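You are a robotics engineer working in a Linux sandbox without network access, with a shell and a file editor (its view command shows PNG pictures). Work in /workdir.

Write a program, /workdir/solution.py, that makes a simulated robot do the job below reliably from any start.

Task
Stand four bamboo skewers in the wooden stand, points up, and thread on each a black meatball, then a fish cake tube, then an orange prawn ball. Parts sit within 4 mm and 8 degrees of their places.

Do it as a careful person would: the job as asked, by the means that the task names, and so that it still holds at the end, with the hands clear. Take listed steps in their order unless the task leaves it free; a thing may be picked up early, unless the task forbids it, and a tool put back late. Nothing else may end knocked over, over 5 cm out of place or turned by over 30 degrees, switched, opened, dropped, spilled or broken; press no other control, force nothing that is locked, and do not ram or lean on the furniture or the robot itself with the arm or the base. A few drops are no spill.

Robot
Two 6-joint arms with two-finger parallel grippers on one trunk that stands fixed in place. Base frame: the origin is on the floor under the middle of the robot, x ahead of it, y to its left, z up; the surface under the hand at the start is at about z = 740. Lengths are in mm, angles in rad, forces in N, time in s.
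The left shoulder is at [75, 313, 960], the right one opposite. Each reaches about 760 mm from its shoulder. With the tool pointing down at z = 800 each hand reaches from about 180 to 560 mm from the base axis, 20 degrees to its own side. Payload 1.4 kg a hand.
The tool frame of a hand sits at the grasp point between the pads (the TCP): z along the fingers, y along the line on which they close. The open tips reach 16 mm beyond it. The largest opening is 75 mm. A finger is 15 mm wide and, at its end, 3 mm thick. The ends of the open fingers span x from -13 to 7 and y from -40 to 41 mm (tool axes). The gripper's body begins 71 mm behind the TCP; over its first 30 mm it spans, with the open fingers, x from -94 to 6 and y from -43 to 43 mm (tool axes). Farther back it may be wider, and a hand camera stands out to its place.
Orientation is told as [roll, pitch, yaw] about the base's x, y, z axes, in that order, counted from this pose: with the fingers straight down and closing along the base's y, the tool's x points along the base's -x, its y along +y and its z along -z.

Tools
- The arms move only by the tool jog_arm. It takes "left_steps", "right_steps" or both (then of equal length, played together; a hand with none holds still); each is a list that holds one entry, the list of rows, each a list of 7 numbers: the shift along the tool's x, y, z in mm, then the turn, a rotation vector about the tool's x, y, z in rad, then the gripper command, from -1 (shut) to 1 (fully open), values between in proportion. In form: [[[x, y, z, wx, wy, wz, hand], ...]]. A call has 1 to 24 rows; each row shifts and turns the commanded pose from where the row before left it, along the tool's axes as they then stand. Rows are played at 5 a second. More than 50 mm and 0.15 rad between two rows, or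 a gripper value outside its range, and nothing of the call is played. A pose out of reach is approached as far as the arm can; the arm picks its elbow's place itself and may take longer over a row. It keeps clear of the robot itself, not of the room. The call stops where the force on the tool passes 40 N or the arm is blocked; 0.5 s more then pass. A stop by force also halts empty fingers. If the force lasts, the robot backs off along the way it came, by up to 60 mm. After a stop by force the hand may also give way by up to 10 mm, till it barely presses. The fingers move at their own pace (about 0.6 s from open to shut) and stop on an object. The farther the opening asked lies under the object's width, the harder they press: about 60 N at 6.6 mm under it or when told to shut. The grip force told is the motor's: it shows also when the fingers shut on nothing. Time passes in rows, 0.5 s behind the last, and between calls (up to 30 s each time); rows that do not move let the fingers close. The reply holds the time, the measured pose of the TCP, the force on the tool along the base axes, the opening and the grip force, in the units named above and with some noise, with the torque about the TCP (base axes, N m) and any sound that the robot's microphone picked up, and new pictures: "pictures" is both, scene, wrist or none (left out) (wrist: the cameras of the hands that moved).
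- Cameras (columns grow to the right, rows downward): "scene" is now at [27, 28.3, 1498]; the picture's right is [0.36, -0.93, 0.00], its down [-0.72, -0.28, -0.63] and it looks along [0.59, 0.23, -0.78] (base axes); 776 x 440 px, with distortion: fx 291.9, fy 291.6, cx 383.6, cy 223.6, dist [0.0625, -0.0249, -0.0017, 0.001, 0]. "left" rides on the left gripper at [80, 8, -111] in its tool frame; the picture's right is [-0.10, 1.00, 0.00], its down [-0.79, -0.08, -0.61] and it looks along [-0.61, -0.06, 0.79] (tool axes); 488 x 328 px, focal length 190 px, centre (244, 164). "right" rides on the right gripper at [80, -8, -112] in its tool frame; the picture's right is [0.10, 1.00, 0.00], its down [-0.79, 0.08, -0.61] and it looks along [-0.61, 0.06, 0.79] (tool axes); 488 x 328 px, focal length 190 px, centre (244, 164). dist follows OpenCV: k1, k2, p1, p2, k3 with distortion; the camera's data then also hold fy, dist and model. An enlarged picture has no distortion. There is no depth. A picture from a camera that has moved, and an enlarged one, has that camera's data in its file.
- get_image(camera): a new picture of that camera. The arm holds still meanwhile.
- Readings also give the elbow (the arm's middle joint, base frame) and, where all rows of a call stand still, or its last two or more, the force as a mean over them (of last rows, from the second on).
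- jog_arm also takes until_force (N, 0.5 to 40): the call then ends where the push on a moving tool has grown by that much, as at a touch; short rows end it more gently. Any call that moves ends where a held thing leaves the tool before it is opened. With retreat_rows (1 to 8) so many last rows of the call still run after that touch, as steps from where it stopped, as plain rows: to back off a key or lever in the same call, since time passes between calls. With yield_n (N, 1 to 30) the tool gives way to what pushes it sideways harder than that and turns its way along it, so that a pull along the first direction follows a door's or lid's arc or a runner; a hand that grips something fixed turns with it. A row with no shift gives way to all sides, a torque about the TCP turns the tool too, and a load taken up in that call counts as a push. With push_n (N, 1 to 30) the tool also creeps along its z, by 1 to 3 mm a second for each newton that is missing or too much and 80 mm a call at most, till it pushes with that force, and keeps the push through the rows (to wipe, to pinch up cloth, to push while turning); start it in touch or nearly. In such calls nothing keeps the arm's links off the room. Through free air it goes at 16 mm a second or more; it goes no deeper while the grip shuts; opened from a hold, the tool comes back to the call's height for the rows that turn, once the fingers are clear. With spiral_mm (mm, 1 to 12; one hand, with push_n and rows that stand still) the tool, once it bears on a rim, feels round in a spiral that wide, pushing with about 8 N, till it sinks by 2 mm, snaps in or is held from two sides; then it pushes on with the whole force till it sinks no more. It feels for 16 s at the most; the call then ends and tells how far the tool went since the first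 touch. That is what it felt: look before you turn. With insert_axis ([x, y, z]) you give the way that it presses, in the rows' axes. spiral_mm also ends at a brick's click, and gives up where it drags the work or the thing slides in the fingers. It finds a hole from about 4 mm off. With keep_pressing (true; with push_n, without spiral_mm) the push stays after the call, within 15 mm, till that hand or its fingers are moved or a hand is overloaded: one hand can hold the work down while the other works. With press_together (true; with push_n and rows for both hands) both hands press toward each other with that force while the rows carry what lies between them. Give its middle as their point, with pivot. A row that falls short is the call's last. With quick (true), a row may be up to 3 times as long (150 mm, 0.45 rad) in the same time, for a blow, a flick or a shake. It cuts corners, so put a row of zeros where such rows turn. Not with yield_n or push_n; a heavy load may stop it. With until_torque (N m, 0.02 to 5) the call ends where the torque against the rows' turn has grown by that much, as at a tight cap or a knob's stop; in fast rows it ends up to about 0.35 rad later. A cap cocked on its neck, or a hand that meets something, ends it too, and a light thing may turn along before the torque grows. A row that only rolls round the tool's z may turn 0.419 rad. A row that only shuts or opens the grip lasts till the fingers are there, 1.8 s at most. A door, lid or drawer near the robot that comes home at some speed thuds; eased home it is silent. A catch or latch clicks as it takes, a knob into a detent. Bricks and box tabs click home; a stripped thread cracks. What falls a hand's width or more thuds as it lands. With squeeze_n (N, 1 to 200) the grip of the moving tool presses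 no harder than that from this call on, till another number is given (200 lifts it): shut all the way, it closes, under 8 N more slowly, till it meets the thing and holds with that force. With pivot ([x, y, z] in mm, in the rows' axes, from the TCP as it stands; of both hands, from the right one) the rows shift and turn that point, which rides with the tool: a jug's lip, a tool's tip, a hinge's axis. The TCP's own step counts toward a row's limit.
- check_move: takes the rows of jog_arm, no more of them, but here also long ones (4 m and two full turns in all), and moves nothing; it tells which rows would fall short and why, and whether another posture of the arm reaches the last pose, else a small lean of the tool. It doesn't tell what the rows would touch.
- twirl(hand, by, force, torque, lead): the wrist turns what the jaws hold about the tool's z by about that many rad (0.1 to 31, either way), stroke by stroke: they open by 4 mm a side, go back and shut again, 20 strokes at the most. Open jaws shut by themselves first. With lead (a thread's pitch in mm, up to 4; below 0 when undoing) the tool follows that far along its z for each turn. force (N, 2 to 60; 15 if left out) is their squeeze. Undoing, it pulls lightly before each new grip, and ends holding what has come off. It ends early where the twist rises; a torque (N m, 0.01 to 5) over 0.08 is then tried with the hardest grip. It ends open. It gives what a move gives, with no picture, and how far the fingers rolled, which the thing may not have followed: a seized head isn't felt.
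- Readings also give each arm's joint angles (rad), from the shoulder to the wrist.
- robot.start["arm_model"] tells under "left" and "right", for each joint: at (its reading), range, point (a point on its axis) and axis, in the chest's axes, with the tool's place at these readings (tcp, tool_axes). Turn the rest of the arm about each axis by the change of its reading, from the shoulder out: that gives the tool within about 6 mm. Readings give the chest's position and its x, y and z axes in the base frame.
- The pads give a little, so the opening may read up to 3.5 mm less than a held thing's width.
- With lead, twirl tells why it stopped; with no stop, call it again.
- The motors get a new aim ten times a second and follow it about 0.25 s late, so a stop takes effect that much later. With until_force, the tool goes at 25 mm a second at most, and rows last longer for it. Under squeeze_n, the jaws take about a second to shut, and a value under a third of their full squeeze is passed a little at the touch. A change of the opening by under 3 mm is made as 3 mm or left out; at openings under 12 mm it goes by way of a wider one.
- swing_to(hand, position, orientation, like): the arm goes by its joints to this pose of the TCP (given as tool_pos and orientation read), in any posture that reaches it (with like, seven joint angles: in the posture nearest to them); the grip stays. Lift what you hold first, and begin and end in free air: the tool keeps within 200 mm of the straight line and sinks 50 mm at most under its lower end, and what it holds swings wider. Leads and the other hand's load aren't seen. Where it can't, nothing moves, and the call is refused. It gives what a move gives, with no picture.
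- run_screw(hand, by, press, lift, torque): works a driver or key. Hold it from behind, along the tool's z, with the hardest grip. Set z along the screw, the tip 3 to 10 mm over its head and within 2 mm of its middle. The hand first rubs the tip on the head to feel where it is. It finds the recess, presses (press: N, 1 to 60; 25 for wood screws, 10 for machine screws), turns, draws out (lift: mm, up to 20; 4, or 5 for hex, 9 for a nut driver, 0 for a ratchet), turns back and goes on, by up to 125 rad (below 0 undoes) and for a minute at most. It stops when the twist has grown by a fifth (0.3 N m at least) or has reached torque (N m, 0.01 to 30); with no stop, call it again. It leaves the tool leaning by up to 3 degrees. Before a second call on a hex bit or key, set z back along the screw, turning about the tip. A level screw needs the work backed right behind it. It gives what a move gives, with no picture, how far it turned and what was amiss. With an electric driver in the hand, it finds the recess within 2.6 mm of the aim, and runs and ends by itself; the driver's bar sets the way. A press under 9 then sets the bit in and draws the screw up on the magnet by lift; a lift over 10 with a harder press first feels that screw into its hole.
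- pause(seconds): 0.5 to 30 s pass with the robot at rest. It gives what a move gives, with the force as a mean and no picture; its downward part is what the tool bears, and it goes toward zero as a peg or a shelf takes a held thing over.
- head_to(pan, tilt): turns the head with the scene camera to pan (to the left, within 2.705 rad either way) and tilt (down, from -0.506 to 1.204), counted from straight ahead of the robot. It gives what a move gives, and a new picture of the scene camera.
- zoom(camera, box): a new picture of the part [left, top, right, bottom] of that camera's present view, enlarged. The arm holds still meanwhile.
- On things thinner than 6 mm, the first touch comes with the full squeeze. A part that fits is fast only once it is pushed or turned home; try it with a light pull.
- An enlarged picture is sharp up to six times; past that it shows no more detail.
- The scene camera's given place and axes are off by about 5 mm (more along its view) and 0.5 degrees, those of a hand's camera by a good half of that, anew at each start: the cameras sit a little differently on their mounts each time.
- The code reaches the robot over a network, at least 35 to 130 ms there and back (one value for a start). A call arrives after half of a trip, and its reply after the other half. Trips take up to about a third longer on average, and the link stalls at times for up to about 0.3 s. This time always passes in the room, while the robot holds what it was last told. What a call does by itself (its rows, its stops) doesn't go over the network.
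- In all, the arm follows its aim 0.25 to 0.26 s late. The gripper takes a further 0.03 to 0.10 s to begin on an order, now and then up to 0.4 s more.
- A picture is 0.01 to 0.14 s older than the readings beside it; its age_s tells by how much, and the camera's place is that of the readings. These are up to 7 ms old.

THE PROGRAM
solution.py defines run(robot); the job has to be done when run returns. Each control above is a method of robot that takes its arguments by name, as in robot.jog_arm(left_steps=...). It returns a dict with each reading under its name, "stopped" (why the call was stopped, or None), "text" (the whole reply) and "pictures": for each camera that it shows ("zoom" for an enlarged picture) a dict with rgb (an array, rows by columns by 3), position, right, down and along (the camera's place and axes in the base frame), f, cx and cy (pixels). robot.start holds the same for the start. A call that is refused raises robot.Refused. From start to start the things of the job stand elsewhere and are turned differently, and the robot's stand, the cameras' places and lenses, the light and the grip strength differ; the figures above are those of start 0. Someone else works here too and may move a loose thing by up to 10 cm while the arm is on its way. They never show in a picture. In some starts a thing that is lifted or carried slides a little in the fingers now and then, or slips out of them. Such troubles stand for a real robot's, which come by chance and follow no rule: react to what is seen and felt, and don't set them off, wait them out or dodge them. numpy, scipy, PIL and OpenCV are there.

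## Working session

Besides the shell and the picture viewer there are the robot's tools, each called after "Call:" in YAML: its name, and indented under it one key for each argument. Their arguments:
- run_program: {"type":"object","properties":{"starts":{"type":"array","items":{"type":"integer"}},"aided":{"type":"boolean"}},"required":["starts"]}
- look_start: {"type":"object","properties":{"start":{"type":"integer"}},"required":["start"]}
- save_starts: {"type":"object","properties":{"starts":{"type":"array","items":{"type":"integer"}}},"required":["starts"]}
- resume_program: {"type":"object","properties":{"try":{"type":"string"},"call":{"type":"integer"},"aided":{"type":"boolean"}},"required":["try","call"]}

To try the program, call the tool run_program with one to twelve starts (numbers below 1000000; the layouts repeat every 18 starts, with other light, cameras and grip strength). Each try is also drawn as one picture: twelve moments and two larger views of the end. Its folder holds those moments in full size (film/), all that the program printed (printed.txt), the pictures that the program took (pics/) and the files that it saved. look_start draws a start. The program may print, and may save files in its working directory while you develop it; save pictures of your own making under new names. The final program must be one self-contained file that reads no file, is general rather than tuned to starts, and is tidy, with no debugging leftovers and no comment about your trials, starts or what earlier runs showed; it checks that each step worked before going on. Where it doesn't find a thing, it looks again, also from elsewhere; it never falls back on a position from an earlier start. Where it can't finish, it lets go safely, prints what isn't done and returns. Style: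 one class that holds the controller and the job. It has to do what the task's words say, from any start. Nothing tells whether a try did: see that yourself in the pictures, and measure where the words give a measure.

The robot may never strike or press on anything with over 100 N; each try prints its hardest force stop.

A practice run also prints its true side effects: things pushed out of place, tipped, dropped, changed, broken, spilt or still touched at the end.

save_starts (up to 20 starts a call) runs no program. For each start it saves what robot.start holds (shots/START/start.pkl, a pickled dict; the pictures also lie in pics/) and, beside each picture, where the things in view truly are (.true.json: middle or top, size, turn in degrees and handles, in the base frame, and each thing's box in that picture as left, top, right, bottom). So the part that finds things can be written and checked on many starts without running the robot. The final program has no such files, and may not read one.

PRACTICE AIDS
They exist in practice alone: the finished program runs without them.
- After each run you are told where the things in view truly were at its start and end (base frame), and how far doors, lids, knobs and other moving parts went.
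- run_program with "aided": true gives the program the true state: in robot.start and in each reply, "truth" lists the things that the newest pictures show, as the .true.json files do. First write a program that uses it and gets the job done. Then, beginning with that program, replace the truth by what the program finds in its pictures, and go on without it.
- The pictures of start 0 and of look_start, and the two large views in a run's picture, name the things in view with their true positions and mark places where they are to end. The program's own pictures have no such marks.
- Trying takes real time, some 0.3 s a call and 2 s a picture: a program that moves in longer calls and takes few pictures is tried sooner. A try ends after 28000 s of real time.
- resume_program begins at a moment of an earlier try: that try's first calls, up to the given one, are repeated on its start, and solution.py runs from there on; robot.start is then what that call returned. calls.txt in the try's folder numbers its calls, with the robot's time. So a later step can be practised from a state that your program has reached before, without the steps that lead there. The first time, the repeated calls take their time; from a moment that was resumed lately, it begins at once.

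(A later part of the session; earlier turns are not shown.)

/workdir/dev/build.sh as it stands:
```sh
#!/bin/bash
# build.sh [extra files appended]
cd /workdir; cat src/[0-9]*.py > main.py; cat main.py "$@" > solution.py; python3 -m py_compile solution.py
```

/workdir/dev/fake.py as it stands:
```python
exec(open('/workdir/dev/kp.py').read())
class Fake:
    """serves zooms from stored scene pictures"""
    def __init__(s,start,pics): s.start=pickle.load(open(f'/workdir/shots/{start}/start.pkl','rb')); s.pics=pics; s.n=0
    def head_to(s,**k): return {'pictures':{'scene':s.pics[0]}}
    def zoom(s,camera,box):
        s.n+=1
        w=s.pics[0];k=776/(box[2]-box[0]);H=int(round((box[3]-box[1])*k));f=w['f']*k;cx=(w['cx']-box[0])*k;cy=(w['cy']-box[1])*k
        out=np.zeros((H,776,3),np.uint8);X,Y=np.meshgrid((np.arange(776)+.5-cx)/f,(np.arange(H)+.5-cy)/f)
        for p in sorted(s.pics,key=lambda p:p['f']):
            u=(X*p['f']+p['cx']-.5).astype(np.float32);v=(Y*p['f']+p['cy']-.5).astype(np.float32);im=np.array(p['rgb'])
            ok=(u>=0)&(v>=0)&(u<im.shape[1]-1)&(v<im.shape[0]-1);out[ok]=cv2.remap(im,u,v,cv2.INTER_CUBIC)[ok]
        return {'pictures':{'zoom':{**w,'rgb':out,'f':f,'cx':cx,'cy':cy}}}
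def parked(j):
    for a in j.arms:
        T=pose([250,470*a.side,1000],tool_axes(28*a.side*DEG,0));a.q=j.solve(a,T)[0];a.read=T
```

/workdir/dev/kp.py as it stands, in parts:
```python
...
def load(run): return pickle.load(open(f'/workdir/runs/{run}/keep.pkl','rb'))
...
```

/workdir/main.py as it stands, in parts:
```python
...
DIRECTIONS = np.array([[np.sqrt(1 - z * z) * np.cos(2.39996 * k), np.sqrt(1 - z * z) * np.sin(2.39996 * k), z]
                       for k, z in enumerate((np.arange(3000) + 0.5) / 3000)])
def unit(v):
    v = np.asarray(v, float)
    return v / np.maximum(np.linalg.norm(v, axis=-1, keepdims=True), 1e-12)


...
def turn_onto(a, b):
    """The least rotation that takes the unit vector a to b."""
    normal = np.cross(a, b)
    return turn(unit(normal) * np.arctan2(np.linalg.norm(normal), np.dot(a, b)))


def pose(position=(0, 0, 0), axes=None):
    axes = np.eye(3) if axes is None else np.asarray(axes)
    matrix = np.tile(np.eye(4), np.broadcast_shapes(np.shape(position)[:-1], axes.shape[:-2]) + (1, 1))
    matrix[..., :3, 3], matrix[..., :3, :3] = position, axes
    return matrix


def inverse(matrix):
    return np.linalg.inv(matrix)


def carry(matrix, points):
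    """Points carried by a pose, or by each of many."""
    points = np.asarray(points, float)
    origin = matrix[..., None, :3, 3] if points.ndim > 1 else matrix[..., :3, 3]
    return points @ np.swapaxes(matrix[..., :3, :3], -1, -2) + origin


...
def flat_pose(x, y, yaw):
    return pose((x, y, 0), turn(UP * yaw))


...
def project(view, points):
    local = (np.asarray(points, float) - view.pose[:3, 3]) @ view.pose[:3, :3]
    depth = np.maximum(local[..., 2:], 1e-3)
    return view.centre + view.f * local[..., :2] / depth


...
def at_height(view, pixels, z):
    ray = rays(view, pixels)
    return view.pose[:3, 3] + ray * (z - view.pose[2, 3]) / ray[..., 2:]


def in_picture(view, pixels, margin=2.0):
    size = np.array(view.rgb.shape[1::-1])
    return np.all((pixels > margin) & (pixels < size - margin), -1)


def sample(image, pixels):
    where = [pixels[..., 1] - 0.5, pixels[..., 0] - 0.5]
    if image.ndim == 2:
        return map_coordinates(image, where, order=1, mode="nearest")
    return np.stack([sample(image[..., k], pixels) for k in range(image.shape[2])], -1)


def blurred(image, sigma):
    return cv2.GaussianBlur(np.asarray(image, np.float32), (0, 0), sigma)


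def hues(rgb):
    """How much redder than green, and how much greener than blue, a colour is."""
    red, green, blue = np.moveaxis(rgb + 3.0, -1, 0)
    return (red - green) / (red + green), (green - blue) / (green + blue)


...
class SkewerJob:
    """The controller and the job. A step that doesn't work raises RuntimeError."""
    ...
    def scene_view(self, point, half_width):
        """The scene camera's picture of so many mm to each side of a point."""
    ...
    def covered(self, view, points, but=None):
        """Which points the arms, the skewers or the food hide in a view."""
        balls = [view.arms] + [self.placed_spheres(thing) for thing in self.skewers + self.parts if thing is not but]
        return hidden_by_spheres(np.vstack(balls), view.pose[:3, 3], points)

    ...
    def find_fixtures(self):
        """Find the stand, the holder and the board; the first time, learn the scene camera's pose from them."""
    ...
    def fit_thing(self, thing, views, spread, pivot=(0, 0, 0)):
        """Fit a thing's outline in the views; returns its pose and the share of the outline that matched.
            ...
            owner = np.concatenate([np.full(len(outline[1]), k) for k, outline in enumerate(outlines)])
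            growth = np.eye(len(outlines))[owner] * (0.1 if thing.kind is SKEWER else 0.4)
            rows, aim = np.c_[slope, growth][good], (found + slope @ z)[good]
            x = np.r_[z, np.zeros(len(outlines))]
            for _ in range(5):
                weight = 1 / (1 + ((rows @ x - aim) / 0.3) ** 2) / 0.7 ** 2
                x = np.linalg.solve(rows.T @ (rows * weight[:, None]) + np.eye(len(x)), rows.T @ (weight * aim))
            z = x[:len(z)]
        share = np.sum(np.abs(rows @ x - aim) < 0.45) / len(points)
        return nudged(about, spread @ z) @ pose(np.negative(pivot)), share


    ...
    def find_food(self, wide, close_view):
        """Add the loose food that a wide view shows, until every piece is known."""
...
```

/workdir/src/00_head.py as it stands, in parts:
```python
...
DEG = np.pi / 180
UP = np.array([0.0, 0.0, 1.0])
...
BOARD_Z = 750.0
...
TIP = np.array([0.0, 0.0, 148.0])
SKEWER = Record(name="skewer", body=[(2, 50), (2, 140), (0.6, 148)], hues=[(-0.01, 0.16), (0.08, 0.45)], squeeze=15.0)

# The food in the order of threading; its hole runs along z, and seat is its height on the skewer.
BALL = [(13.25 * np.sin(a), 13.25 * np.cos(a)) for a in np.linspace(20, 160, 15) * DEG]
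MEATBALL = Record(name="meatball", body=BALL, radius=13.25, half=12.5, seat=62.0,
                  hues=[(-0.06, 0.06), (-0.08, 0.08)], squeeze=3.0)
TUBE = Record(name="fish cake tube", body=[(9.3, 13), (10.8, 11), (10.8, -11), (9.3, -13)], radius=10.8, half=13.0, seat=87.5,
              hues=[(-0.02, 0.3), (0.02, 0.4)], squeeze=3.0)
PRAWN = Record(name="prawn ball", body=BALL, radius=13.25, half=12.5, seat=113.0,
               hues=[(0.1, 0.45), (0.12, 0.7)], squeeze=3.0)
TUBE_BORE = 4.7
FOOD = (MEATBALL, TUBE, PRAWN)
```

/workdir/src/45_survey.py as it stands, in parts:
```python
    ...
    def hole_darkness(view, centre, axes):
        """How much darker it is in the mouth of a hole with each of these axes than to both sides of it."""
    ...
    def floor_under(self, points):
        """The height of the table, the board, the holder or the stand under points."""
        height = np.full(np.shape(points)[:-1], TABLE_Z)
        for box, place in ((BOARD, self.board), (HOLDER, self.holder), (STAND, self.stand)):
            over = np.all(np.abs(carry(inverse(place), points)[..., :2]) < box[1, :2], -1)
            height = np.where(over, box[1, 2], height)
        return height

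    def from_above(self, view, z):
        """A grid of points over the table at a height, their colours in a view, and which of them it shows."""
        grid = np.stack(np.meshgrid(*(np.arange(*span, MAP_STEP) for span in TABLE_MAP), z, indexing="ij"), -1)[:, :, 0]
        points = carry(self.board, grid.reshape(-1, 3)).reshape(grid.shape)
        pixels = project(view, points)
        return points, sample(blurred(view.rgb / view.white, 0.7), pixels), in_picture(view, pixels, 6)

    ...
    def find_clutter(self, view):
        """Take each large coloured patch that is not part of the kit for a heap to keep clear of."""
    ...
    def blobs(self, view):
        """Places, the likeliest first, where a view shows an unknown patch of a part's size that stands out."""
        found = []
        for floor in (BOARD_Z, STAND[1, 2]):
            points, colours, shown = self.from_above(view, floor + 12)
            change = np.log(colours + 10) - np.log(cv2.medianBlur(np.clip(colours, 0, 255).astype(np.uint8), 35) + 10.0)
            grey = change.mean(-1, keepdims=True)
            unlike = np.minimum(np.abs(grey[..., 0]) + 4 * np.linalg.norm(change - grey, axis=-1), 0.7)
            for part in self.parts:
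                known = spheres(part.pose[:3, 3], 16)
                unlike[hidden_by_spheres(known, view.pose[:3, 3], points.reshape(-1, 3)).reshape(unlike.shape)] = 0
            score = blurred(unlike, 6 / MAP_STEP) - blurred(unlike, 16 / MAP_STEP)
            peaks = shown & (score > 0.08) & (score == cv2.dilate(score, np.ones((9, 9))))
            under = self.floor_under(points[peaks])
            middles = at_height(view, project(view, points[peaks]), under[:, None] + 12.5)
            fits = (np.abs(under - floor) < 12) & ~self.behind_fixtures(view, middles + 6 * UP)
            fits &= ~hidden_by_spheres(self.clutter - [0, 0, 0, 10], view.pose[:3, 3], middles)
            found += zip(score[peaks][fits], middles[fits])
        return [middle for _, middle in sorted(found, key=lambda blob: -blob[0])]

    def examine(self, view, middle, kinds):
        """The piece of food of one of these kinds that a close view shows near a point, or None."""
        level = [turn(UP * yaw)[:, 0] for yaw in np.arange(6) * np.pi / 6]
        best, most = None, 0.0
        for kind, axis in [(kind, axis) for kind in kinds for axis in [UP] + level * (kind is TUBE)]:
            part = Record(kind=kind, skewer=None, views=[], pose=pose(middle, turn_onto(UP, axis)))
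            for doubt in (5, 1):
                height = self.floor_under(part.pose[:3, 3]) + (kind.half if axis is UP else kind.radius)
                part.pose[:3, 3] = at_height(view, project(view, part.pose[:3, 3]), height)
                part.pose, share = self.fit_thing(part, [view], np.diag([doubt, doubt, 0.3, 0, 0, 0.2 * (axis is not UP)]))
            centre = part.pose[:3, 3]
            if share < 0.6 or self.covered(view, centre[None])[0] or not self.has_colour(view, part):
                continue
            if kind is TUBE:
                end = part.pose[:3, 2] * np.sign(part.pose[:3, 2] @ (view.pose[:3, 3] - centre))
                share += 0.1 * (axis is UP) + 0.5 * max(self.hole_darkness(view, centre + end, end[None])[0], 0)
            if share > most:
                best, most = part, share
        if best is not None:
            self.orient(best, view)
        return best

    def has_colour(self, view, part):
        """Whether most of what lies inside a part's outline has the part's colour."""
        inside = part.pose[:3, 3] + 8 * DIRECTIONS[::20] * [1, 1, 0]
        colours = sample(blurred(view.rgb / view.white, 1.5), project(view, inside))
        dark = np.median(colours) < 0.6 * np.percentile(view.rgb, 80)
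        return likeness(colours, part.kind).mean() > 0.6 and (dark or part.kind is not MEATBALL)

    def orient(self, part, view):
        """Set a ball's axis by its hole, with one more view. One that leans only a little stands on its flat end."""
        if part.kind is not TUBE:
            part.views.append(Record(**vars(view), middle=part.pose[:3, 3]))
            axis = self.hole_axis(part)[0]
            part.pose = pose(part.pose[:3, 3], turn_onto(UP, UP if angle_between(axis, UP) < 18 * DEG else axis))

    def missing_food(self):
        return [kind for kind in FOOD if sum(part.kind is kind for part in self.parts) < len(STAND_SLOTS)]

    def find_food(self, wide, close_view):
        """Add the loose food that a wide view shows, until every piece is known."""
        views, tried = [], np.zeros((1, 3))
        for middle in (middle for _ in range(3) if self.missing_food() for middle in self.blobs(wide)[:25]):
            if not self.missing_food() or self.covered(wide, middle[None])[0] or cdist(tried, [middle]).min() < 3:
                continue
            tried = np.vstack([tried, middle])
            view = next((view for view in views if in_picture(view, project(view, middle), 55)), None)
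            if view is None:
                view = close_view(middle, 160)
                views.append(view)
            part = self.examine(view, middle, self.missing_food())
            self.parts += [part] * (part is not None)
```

View /tmp/m.png

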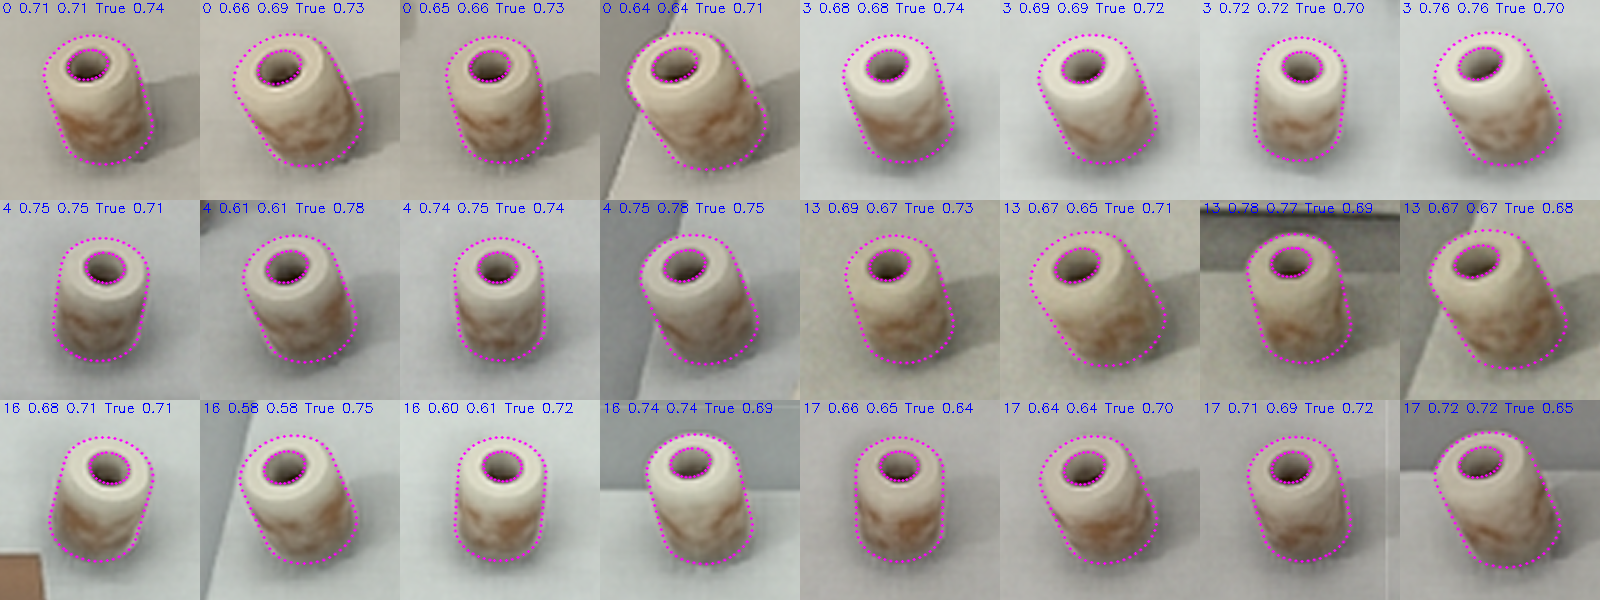

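```bash
cd /workdir && python3 - <<'EOF'
s=open('src/40_things.py').read()
s=s.replace('''        share = np.sum(np.abs(rows @ x - aim) < 0.45) / len(points)
''','''        pixel = np.array([np.linalg.norm(view.pose[:3, 3] - place[:3, 3]) / view.f for view, _, _ in outlines])
        share = np.sum(np.abs(rows @ x - aim) < 0.3 + 0.8 * pixel[owner[good]]) / len(points)
''')
open('src/40_things.py','w').write(s)
s=open('src/00_head.py').read()
s=s.replace("TUBE_BORE = 4.7","TUBE_BORE = 5.0")
open('src/00_head.py','w').write(s)
s=open('src/45_survey.py').read()
s=s.replace("if share < 0.6 or","if share < 0.55 or")
open('src/45_survey.py','w').write(s)
EOF
dev/build.sh; cat > /tmp/t18.py <<'EOF'
exec(open('/workdir/dev/fake.py').read())
for s in (0,3,16):
    pics,_,truth=pickle.load(open(f'/workdir/runs/006_start{s}/data.pkl','rb'))
    r=Fake(s,pics);j=SkewerJob(r);parked(j);j.find_fixtures()
    y0=max(t['centre'][1] for t in truth if 'bamboo' in t['name'])+180;W=j.stand@inverse(flat_pose(477,y0,0))
    v=j.scene_view(carry(j.board,[-50,0,750]),600);j.find_clutter(v);B=np.array(j.blobs(v))
    for t in truth:
        k=[k for k in FOOD if k.name in t['name']]
        if not k: continue
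        c=carry(W,t['centre']);d=np.linalg.norm(B-c,axis=1);b=B[d.argmin()];z=j.scene_view(b,160);p=j.examine(z,b,FOOD)
        th=Record(kind=k[0],pose=pose(c));P,sh=j.fit_thing(th,[z],np.diag([1,1,0.3,0,0,0]))
        if p is None or sh<0.7 or d.min()>6: print(s,t['name'],t['centre'],'blob',d.argmin(),b-c,p and (p.kind.name,p.pose[:3,3]-c),round(sh,2),j.has_colour(z,th),j.covered(v,c[None]))
EOF
python3 /tmp/t18.py; python3 /tmp/t16.py
```

```text
0 pierced meatball [543.0, 436.0, 762.0] blob 10 [-7.75 -9.59  0.2 ] ('fish cake tube', array([-2.05, -6.31, -1.5 ])) 1.0 True [False]
0 fish cake tube [655.0, 237.0, 763.0] blob 3 [-7.75 -4.52 -0.8 ] ('fish cake tube', array([ 0.13,  0.32, -0.3 ])) 0.84 True [False]
0 pierced prawn ball [369.0, -72.0, 752.0] blob 16 [-9.36 -0.44  0.5 ] ('prawn ball', array([-0.04,  0.13,  0.5 ])) 1.0 True [False]
0 fish cake tube [554.0, 374.0, 763.0] blob 0 [-6.75 -7.57 -0.8 ] ('fish cake tube', array([ 0.04,  0.37, -0.29])) 0.89 True [False]
0 pierced prawn ball [363.0, -125.0, 752.0] blob 12 [-7.41 -2.14  0.5 ] ('prawn ball', array([-0.27,  0.15,  0.5 ])) 1.0 True [False]
0 fish cake tube [628.0, 182.0, 763.0] blob 1 [-8.74 -3.51 -0.8 ] ('fish cake tube', array([ 0.07,  0.42, -0.29])) 0.8 True [False]
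0 pierced prawn ball [375.0, 99.0, 752.0] blob 11 [-11.33  -3.29   0.5 ] ('prawn ball', array([-0.01, -0.02,  0.51])) 1.0 True [False]
0 fish cake tube [612.0, 448.0, 763.0] blob 9 [-6.77 -9.59 -0.8 ] ('fish cake tube', array([-0.12,  0.51, -0.29])) 0.85 True [False]
0 pierced prawn ball [379.0, -19.0, 752.0] blob 14 [-11.26  -0.77   0.5 ] ('prawn ball', array([0.18, 0.04, 0.51])) 0.96 True [False]
3 pierced meatball [507.0, 398.0, 762.0] blob 10 [-4.77 -5.74  0.2 ] ('meatball', array([0.41, 0.68, 0.2 ])) 1.0 True [False]
3 fish cake tube [609.0, 230.0, 763.0] blob 1 [-8.94 -3.79 -0.8 ] ('fish cake tube', array([ 0.4 ,  0.36, -0.3 ])) 0.77 True [False]
3 pierced prawn ball [344.0, -187.0, 752.0] blob 6 [-8.33  1.23  0.5 ] ('prawn ball', array([-0.46,  0.12,  0.5 ])) 1.0 True [False]
3 pierced meatball [395.0, 98.0, 762.0] blob 15 [-10.47  -2.22  -9.5 ] None 1.0 True [False]
3 fish cake tube [577.0, 293.0, 763.0] blob 0 [-8.88 -4.78 -0.8 ] ('fish cake tube', array([ 0.35,  0.54, -0.31])) 0.92 True [False]
3 fish cake tube [609.0, -71.0, 763.0] blob 3 [-9.2  -0.71 -0.8 ] ('fish cake tube', array([ 0.39,  0.01, -0.3 ])) 0.82 True [False]
3 pierced prawn ball [352.0, -80.0, 752.0] blob 5 [-8.14 -0.43  0.5 ] ('prawn ball', array([-0.54,  0.28,  0.5 ])) 1.0 True [False]
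3 fish cake tube [625.0, 361.0, 763.0] blob 4 [-8.83 -4.84 -0.8 ] ('fish cake tube', array([ 0.46,  0.6 , -0.3 ])) 0.87 True [False]
16 fish cake tube [555.0, -177.0, 763.0] blob 11 [-7.43  1.25 -0.8 ] ('fish cake tube', array([ 0.32, -0.32, -0.3 ])) 0.83 True [False]
16 fish cake tube [555.0, 297.0, 763.0] blob 7 [-7.46 -4.88 -0.8 ] ('fish cake tube', array([ 0.22,  0.28, -0.3 ])) 0.74 True [False]
16 pierced prawn ball [373.0, -233.0, 752.0] blob 14 [-10.98   2.19   0.5 ] ('prawn ball', array([ 0.05, -0.19,  0.5 ])) 1.0 True [False]
16 pierced meatball [356.0, 141.0, 752.0] blob 5 [-10.21  -3.1    0.5 ] ('meatball', array([-0.18,  0.04,  0.5 ])) 0.98 True [False]
16 fish cake tube [613.0, -50.0, 763.0] blob 0 [-9.45  0.22 -0.8 ] ('fish cake tube', array([ 0.3 , -0.14, -0.3 ])) 0.77 True [False]
16 fish cake tube [695.0, 222.0, 763.0] blob 10 [-9.49 -3.85 -0.8 ] ('fish cake tube', array([ 0.34,  0.03, -0.3 ])) 0.86 True [False]
0 11 zooms 8 clutter 181 t 0.6 9.1 f!! 62.6 0/0/0 0.00
3 12 zooms 8 clutter 180 t 0.5 6.9 m 180.3 0/0/3 0.52 | p 0.8 180/0/5 0.48
4 12 zooms 5 clutter 181 t 0.5 7.2 f 90.0 0/89/0 0.00 | m 0.6 7/0/5 0.55
6 12 zooms 7 clutter 181 t 0.6 8.3 f 83.7 0/0/0 0.00
9 12 zooms 10 clutter 180 t 0.6 9.7 m 0.8 180/0/7 0.46 | p 0.6 59/59/59 0.29
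13 12 zooms 6 clutter 166 t 0.6 7.9 f 109.6 0/0/0 0.00
16 12 zooms 7 clutter 180 t 0.6 7.3 f 139.6 0/0/0 0.00 | m 0.7 121/61/61 0.40 | p 0.7 81/89/89 -0.00
17 12 zooms 10 clutter 181 t 0.6 8.2 f 163.2 0/0/0 0.00 | p 0.6 121/60/60 0.30 | p 0.6 121/89/89 -0.00
```

```bash
cd /workdir && python3 - <<'EOF'
s=open('src/45_survey.py').read()
s=s.replace('''            points, colours, shown = self.from_above(view, floor + 12)''','''            points, colours, shown = self.from_above(view, floor + 3)''')
s=s.replace('''            middles = at_height(view, project(view, points[peaks]), under[:, None] + 12.5)
''','''            middles = at_height(view, project(view, points[peaks]), under[:, None] + 3) + 9.5 * UP
''')
open('src/45_survey.py','w').write(s)
EOF
dev/build.sh; cat > /tmp/t18.py <<'EOF'
exec(open('/workdir/dev/fake.py').read())
T=[];F=[];E=[]
for s in (0,3,4,6,9,13,16,17):
    pics,_,truth=pickle.load(open(f'/workdir/runs/006_start{s}/data.pkl','rb'))
    r=Fake(s,pics);j=SkewerJob(r);parked(j);j.find_fixtures()
    y0=max(t['centre'][1] for t in truth if 'bamboo' in t['name'])+180;W=j.stand@inverse(flat_pose(477,y0,0))
    v=j.scene_view(carry(j.board,[-50,0,750]),600);j.find_clutter(v);B=np.array(j.blobs(v))[:22]
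    C=np.array([carry(W,t['centre']) for t in truth]);E+=[cdist([c],B).min() for c,t in zip(C,truth) if any(k.name in t['name'] for k in FOOD)]
    for b in B:
        z=j.scene_view(b,160);p=j.examine(z,b,[TUBE])
        if p is None: continue
        c=p.pose[:3,3];d=np.linalg.norm(C-c,axis=1);t=truth[d.argmin()]
        sh=j.fit_thing(p,[z],np.diag([1,1,0.3,0,0,0]))[1];end=p.pose[:3,2]*np.sign(p.pose[:3,2]@(z.pose[:3,3]-c))
        col=sample(blurred(z.rgb/z.white,1.5),project(z,c+8*DIRECTIONS[::20]*[1,1,0]));h=hues(col)
        row=[sh,j.hole_darkness(z,c+end,end[None])[0],end@unit(z.pose[:3,3]-c),np.median(h[0]),np.median(h[1]),np.percentile(h[0],85),np.median(col)/np.percentile(z.rgb,80),p.pose[2,2]]
        if d.min()<2 and 'tube' in t['name']: T.append(row)
        else: print(s,c,t['name'],round(d.min()),np.array(row))
print(len(T),np.percentile(T,[0,50,100],axis=0),np.percentile(E,[50,90,100]))
EOF
python3 /tmp/t18.py
```

```text
0 [301.78 300.09 750.8 ] pierced meatball 3 [0.6  0.09 0.47 0.01 0.02 0.01 0.26 0.  ]
0 [439.83 396.35 762.71] pierced meatball 4 [0.63 0.11 0.79 0.01 0.03 0.01 0.3  1.  ]
0 [538.91 433.7  760.5 ] pierced meatball 2 [ 0.61  0.09  0.01  0.01  0.03  0.02  0.3  -0.  ]
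3 [495.11 408.57 760.51] pierced meatball 3 [ 0.55 -0.14  0.42  0.01  0.02  0.02  0.3   0.  ]
3 [ 678.76 -243.87  760.49] bamboo skewer 79 [ 0.53 -0.45  0.62  0.04  0.19  0.06  0.4   0.  ]
4 [535.12 183.07 760.49] pierced meatball 2 [ 0.59  0.09  0.01  0.01  0.02  0.01  0.29 -0.  ]
4 [463.24 267.38 760.47] pierced meatball 2 [ 0.52  0.03  0.06  0.01  0.02  0.01  0.26 -0.  ]
4 [381.96 209.08 750.8 ] pierced meatball 3 [ 0.58 -0.01  0.41  0.01  0.02  0.01  0.21  0.  ]
4 [ 439.88 -206.41  760.5 ] pierced prawn ball 3 [ 0.56 -0.12  0.47  0.22  0.27  0.24  0.57  0.  ]
6 [334.51 241.9  753.01] pierced meatball 4 [0.6  0.24 0.89 0.01 0.02 0.01 0.23 1.  ]
6 [500.37 -44.49 798.28] pierced prawn ball 133 [ 0.57 -0.07  0.08  0.16  0.13  0.17  0.42  0.  ]
6 [412.6  270.53 762.69] pierced meatball 4 [0.59 0.1  0.84 0.01 0.03 0.01 0.24 1.  ]
6 [500.51 153.87 798.3 ] fish cake tube 148 [ 0.7  -0.01  0.17  0.14  0.1   0.15  0.36  0.  ]
6 [531.1  386.96 760.52] pierced meatball 3 [0.56 0.09 0.65 0.01 0.02 0.01 0.29 0.  ]
6 [733.94 184.68 750.84] fish cake tube 86 [ 0.59 -0.05  0.18  0.01  0.01  0.01  0.87  0.  ]
6 [ 685.3  -257.52  760.48] bamboo skewer 79 [ 0.65 -0.15  0.68  0.04  0.21  0.07  0.4   0.  ]
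9 [445.51 165.36 760.48] pierced meatball 3 [ 0.56 -0.08  0.51  0.01  0.02  0.01  0.28  0.  ]
9 [343.72 262.25 750.78] pierced meatball 3 [ 0.71 -0.13  0.42  0.01  0.02  0.01  0.32  0.  ]
9 [497.32 271.5  762.69] pierced meatball 4 [0.59 0.2  0.8  0.01 0.02 0.01 0.29 1.  ]
9 [399.22 215.98 760.5 ] pierced meatball 2 [ 0.56  0.07  0.02  0.01  0.02  0.01  0.27 -0.  ]
9 [ 689.27 -319.21  760.5 ] bamboo skewer 80 [0.59 0.12 0.7  0.05 0.19 0.07 0.43 0.  ]
9 [450.54 -81.25 798.3 ] pierced prawn ball 125 [0.51 0.16 0.51 0.08 0.07 0.17 0.86 0.  ]
13 [502.63 205.02 798.23] fish cake tube 125 [ 0.62 -0.01  0.23  0.15  0.12  0.16  0.33 -0.  ]
13 [362.94 251.61 753.01] pierced meatball 4 [0.64 0.13 0.87 0.01 0.03 0.02 0.26 1.  ]
13 [395.64 345.53 762.7 ] pierced meatball 4 [0.6  0.01 0.82 0.01 0.03 0.01 0.28 1.  ]
13 [501.17   7.39 798.3 ] pierced prawn ball 68 [ 0.64 -0.06  0.01  0.17  0.16  0.18  0.41  0.  ]
13 [371.39 147.82 750.8 ] pierced meatball 4 [ 0.61  0.15  0.02  0.01  0.04  0.02  0.27 -0.  ]
13 [724.14  68.93 750.8 ] fish cake tube 128 [ 0.72 -0.    0.08  0.    0.01  0.01  0.49  0.  ]
13 [723.5   35.92 750.75] bamboo skewer 149 [ 0.7   0.01  0.02  0.    0.01  0.01  0.5  -0.  ]
13 [723.29  -9.02 750.79] bamboo skewer 121 [ 0.66 -0.01  0.01  0.    0.    0.01  0.49  0.  ]
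13 [723.26  15.01 750.79] bamboo skewer 135 [0.69 0.01 0.06 0.   0.   0.01 0.5  0.  ]
16 [336.99  13.4  750.79] pierced meatball 3 [0.53 0.15 0.38 0.   0.02 0.01 0.29 0.  ]
16 [ 328.42 -347.98  750.78] pierced prawn ball 4 [ 0.56 -0.12  0.24  0.22  0.29  0.23  0.73  0.  ]
17 [496.52 -38.15 798.29] fish cake tube 148 [ 0.54 -0.11  0.05  0.17  0.16  0.17  0.39  0.  ]
17 [345.84 297.05 750.8 ] pierced meatball 3 [ 0.58 -0.04  0.47  0.01  0.02  0.01  0.31  0.  ]
32 [[0.72 0.65 0.69 0.04 0.06 0.07 0.62 1.  ]
 [0.82 0.71 0.75 0.04 0.07 0.09 0.74 1.  ]
 [0.9  0.78 0.79 0.05 0.08 0.12 0.8  1.  ]] [ 4.67  9.78 32.85]
```

```bash
cd /workdir && python3 - <<'EOF'
s=open('src/00_head.py').read()
a=s.index("# The food in the order")
s=s[:a]+'''# The food in the order of threading; its hole runs along z, and seat is its height on the skewer.
# tint holds the ranges of the median hues and of the median brightness against the surroundings.
BALL = [(13.25 * np.sin(a), 13.25 * np.cos(a)) for a in np.linspace(20, 160, 15) * DEG]
MEATBALL = Record(name="meatball", body=BALL, radius=13.25, half=12.5, seat=62.0,
                  hues=[(-0.06, 0.06), (-0.08, 0.08)], tint=[(-0.05, 0.06), (-0.06, 0.07), (0.0, 0.55)])
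TUBE = Record(name="fish cake tube", body=[(9.3, 13), (10.8, 11), (10.8, -11), (9.3, -13)], radius=10.8, half=13.0, seat=87.5,
              hues=[(-0.02, 0.3), (0.02, 0.4)], tint=[(0.02, 0.13), (0.035, 0.16), (0.35, 1.5)])
PRAWN = Record(name="prawn ball", body=BALL, radius=13.25, half=12.5, seat=113.0,
               hues=[(0.1, 0.45), (0.12, 0.7)], tint=[(0.15, 0.4), (0.18, 0.6), (0.25, 1.5)])
FOOD = (MEATBALL, TUBE, PRAWN)
TUBE_BORE = 5.0

'''
s=s.replace(", squeeze=15.0)",")")
open('src/00_head.py','w').write(s)
s=open('src/45_survey.py').read()
a=s.index('            centre = part.pose[:3, 3]\n            if share <'); b=s.index('    def orient(')
s=s[:a]+'''            centre = part.pose[:3, 3]
            if share < (0.55 if axis is UP else 0.7) or self.covered(view, centre[None])[0] or not self.has_tint(view, part):
                continue
            facing = part.pose[:3, 2] @ unit(view.pose[:3, 3] - centre)
            if kind is TUBE and abs(facing) > 0.6:
                end = part.pose[:3, 2] * np.sign(facing)
                share += 0.2 if self.hole_darkness(view, centre + end, end[None])[0] > 0.35 else -1
            if share > most:
                best, most = part, share
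        if best is not None:
            self.orient(best, view)
        return best

    def has_tint(self, view, part):
        """Whether what shows inside a part's outline has the part's colour."""
        centre = part.pose[:3, 3]
        inside = centre + 8 * (DIRECTIONS[::20] * [1, 1, 0]) @ turn_onto(UP, unit(view.pose[:3, 3] - centre)).T
        inside = inside[~self.covered(view, inside, part) & in_picture(view, project(view, inside))]
        if len(inside) < 15:
            return False
        colours = sample(blurred(view.rgb / view.white, 1.5), project(view, inside))
        tint = *np.median(hues(colours), 1), np.median(colours) / np.percentile(view.rgb, 80)
        return all(low < value < high for value, (low, high) in zip(tint, part.kind.tint))

'''+s[b:]
open('src/45_survey.py','w').write(s)
EOF
dev/build.sh; python3 /tmp/t16.py
```

```text
0 12 zooms 6 clutter 181 t 0.5 7.1 
3 12 zooms 8 clutter 180 t 0.5 5.7 m 180.3 0/0/3 0.52 | p 0.8 180/0/5 0.48
4 12 zooms 5 clutter 181 t 0.5 8.7 m 0.6 7/0/5 0.55
6 12 zooms 7 clutter 181 t 0.5 8.9 
9 12 zooms 9 clutter 180 t 0.5 9.4 m 0.8 180/0/7 0.46 | p 0.6 59/59/59 0.28
13 12 zooms 5 clutter 166 t 0.5 7.8 
16 12 zooms 7 clutter 180 t 0.6 7.9 m 0.7 121/61/61 0.40 | p 0.7 81/89/89 -0.00
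17 12 zooms 8 clutter 181 t 0.5 8.9 p 0.6 121/60/60 0.30 | p 0.6 121/89/89 -0.00
```

```bash
cd /workdir && cat > /tmp/t18.py <<'EOF'
exec(open('/workdir/dev/fake.py').read())
for s in (3,):
    pics,_,truth=pickle.load(open(f'/workdir/runs/006_start{s}/data.pkl','rb'))
    r=Fake(s,pics);j=SkewerJob(r);parked(j);j.find_fixtures()
    y0=max(t['centre'][1] for t in truth if 'bamboo' in t['name'])+180;W=j.stand@inverse(flat_pose(477,y0,0))
    v=j.scene_view(carry(j.board,[-50,0,750]),600);j.find_clutter(v);B=np.array(j.blobs(v))[:22]
    c=carry(W,[395,98,762]);print(c,B[cdist([c],B)[0]<40],j.board[:3,3])
    j.find_food(v,j.scene_view)
    for p in j.parts:
        if p.kind is MEATBALL: print(p.pose[:3,3],j.fit_thing(p,p.views,np.diag([1,1,0.3,0,0,0]))[1])
EOF
python3 /tmp/t18.py
```

```text
[385.19 106.53 762.  ] [[376.93 104.36 752.5 ]] [542.33  69.14   0.  ]
[491.44 252.16 762.2 ] 1.0
[497.09 407.41 762.2 ] 1.0
[386.83 322.82 762.2 ] 1.0
[ 378.54 -196.07  752.5 ] 0.631578947368421
```

```bash
cd /workdir && python3 - <<'EOF'
s=open('src/45_survey.py').read()
a=s.index('    def find_food(')
s=s[:a]+'''    def find_food(self, wide, close_view):
        """Add the loose food that a wide view shows, until every piece is known."""
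        views = []
        for shift in (0, 8, -8):
            for middle in self.blobs(wide)[:20] if self.missing_food() else []:
                middle = middle + shift * unit((middle - wide.pose[:3, 3]) * [1, 1, 0])
                if not self.missing_food() or self.covered(wide, middle[None])[0]:
                    continue
                view = next((view for view in views if in_picture(view, project(view, middle), 55)), None)
                if view is None:
                    view = close_view(middle, 160)
                    views.append(view)
                part = self.examine(view, middle, self.missing_food())
                self.parts += [part] * (part is not None)
'''
s=s.replace("share < (0.55 if axis is UP else 0.7) or","share < (0.55 if kind is TUBE and axis is UP else 0.72) or")
s=s.replace('''                height = self.floor_under(part.pose[:3, 3]) + (kind.half if axis is UP else kind.radius)
                part.pose[:3, 3] = at_height(view, project(view, part.pose[:3, 3]), height)
''','''                pixel, height = project(view, part.pose[:3, 3]), kind.half if axis is UP else kind.radius
                floor = self.floor_under(at_height(view, pixel, max(middle[2], BOARD_Z + height)))
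                part.pose[:3, 3] = at_height(view, pixel, floor + height)
''')
open('src/45_survey.py','w').write(s)
EOF
dev/build.sh; python3 /tmp/t16.py
```

```text
0 12 zooms 6 clutter 181 t 0.6 8.2 
3 12 zooms 7 clutter 180 t 0.5 6.6 p 0.8 180/0/5 0.48
4 12 zooms 5 clutter 181 t 0.5 9.9 m 0.6 7/0/5 0.55
6 12 zooms 7 clutter 181 t 0.6 10.8 
9 12 zooms 9 clutter 180 t 0.5 9.1 m 0.8 180/0/7 0.46 | p 0.6 59/59/59 0.28
13 12 zooms 5 clutter 166 t 0.5 8.0 
16 12 zooms 7 clutter 180 t 0.6 7.9 m 0.7 121/61/61 0.40 | p 0.7 81/89/89 -0.00
17 12 zooms 7 clutter 181 t 0.5 8.7 p 0.6 121/60/60 0.30 | p 0.6 121/89/89 -0.00
```

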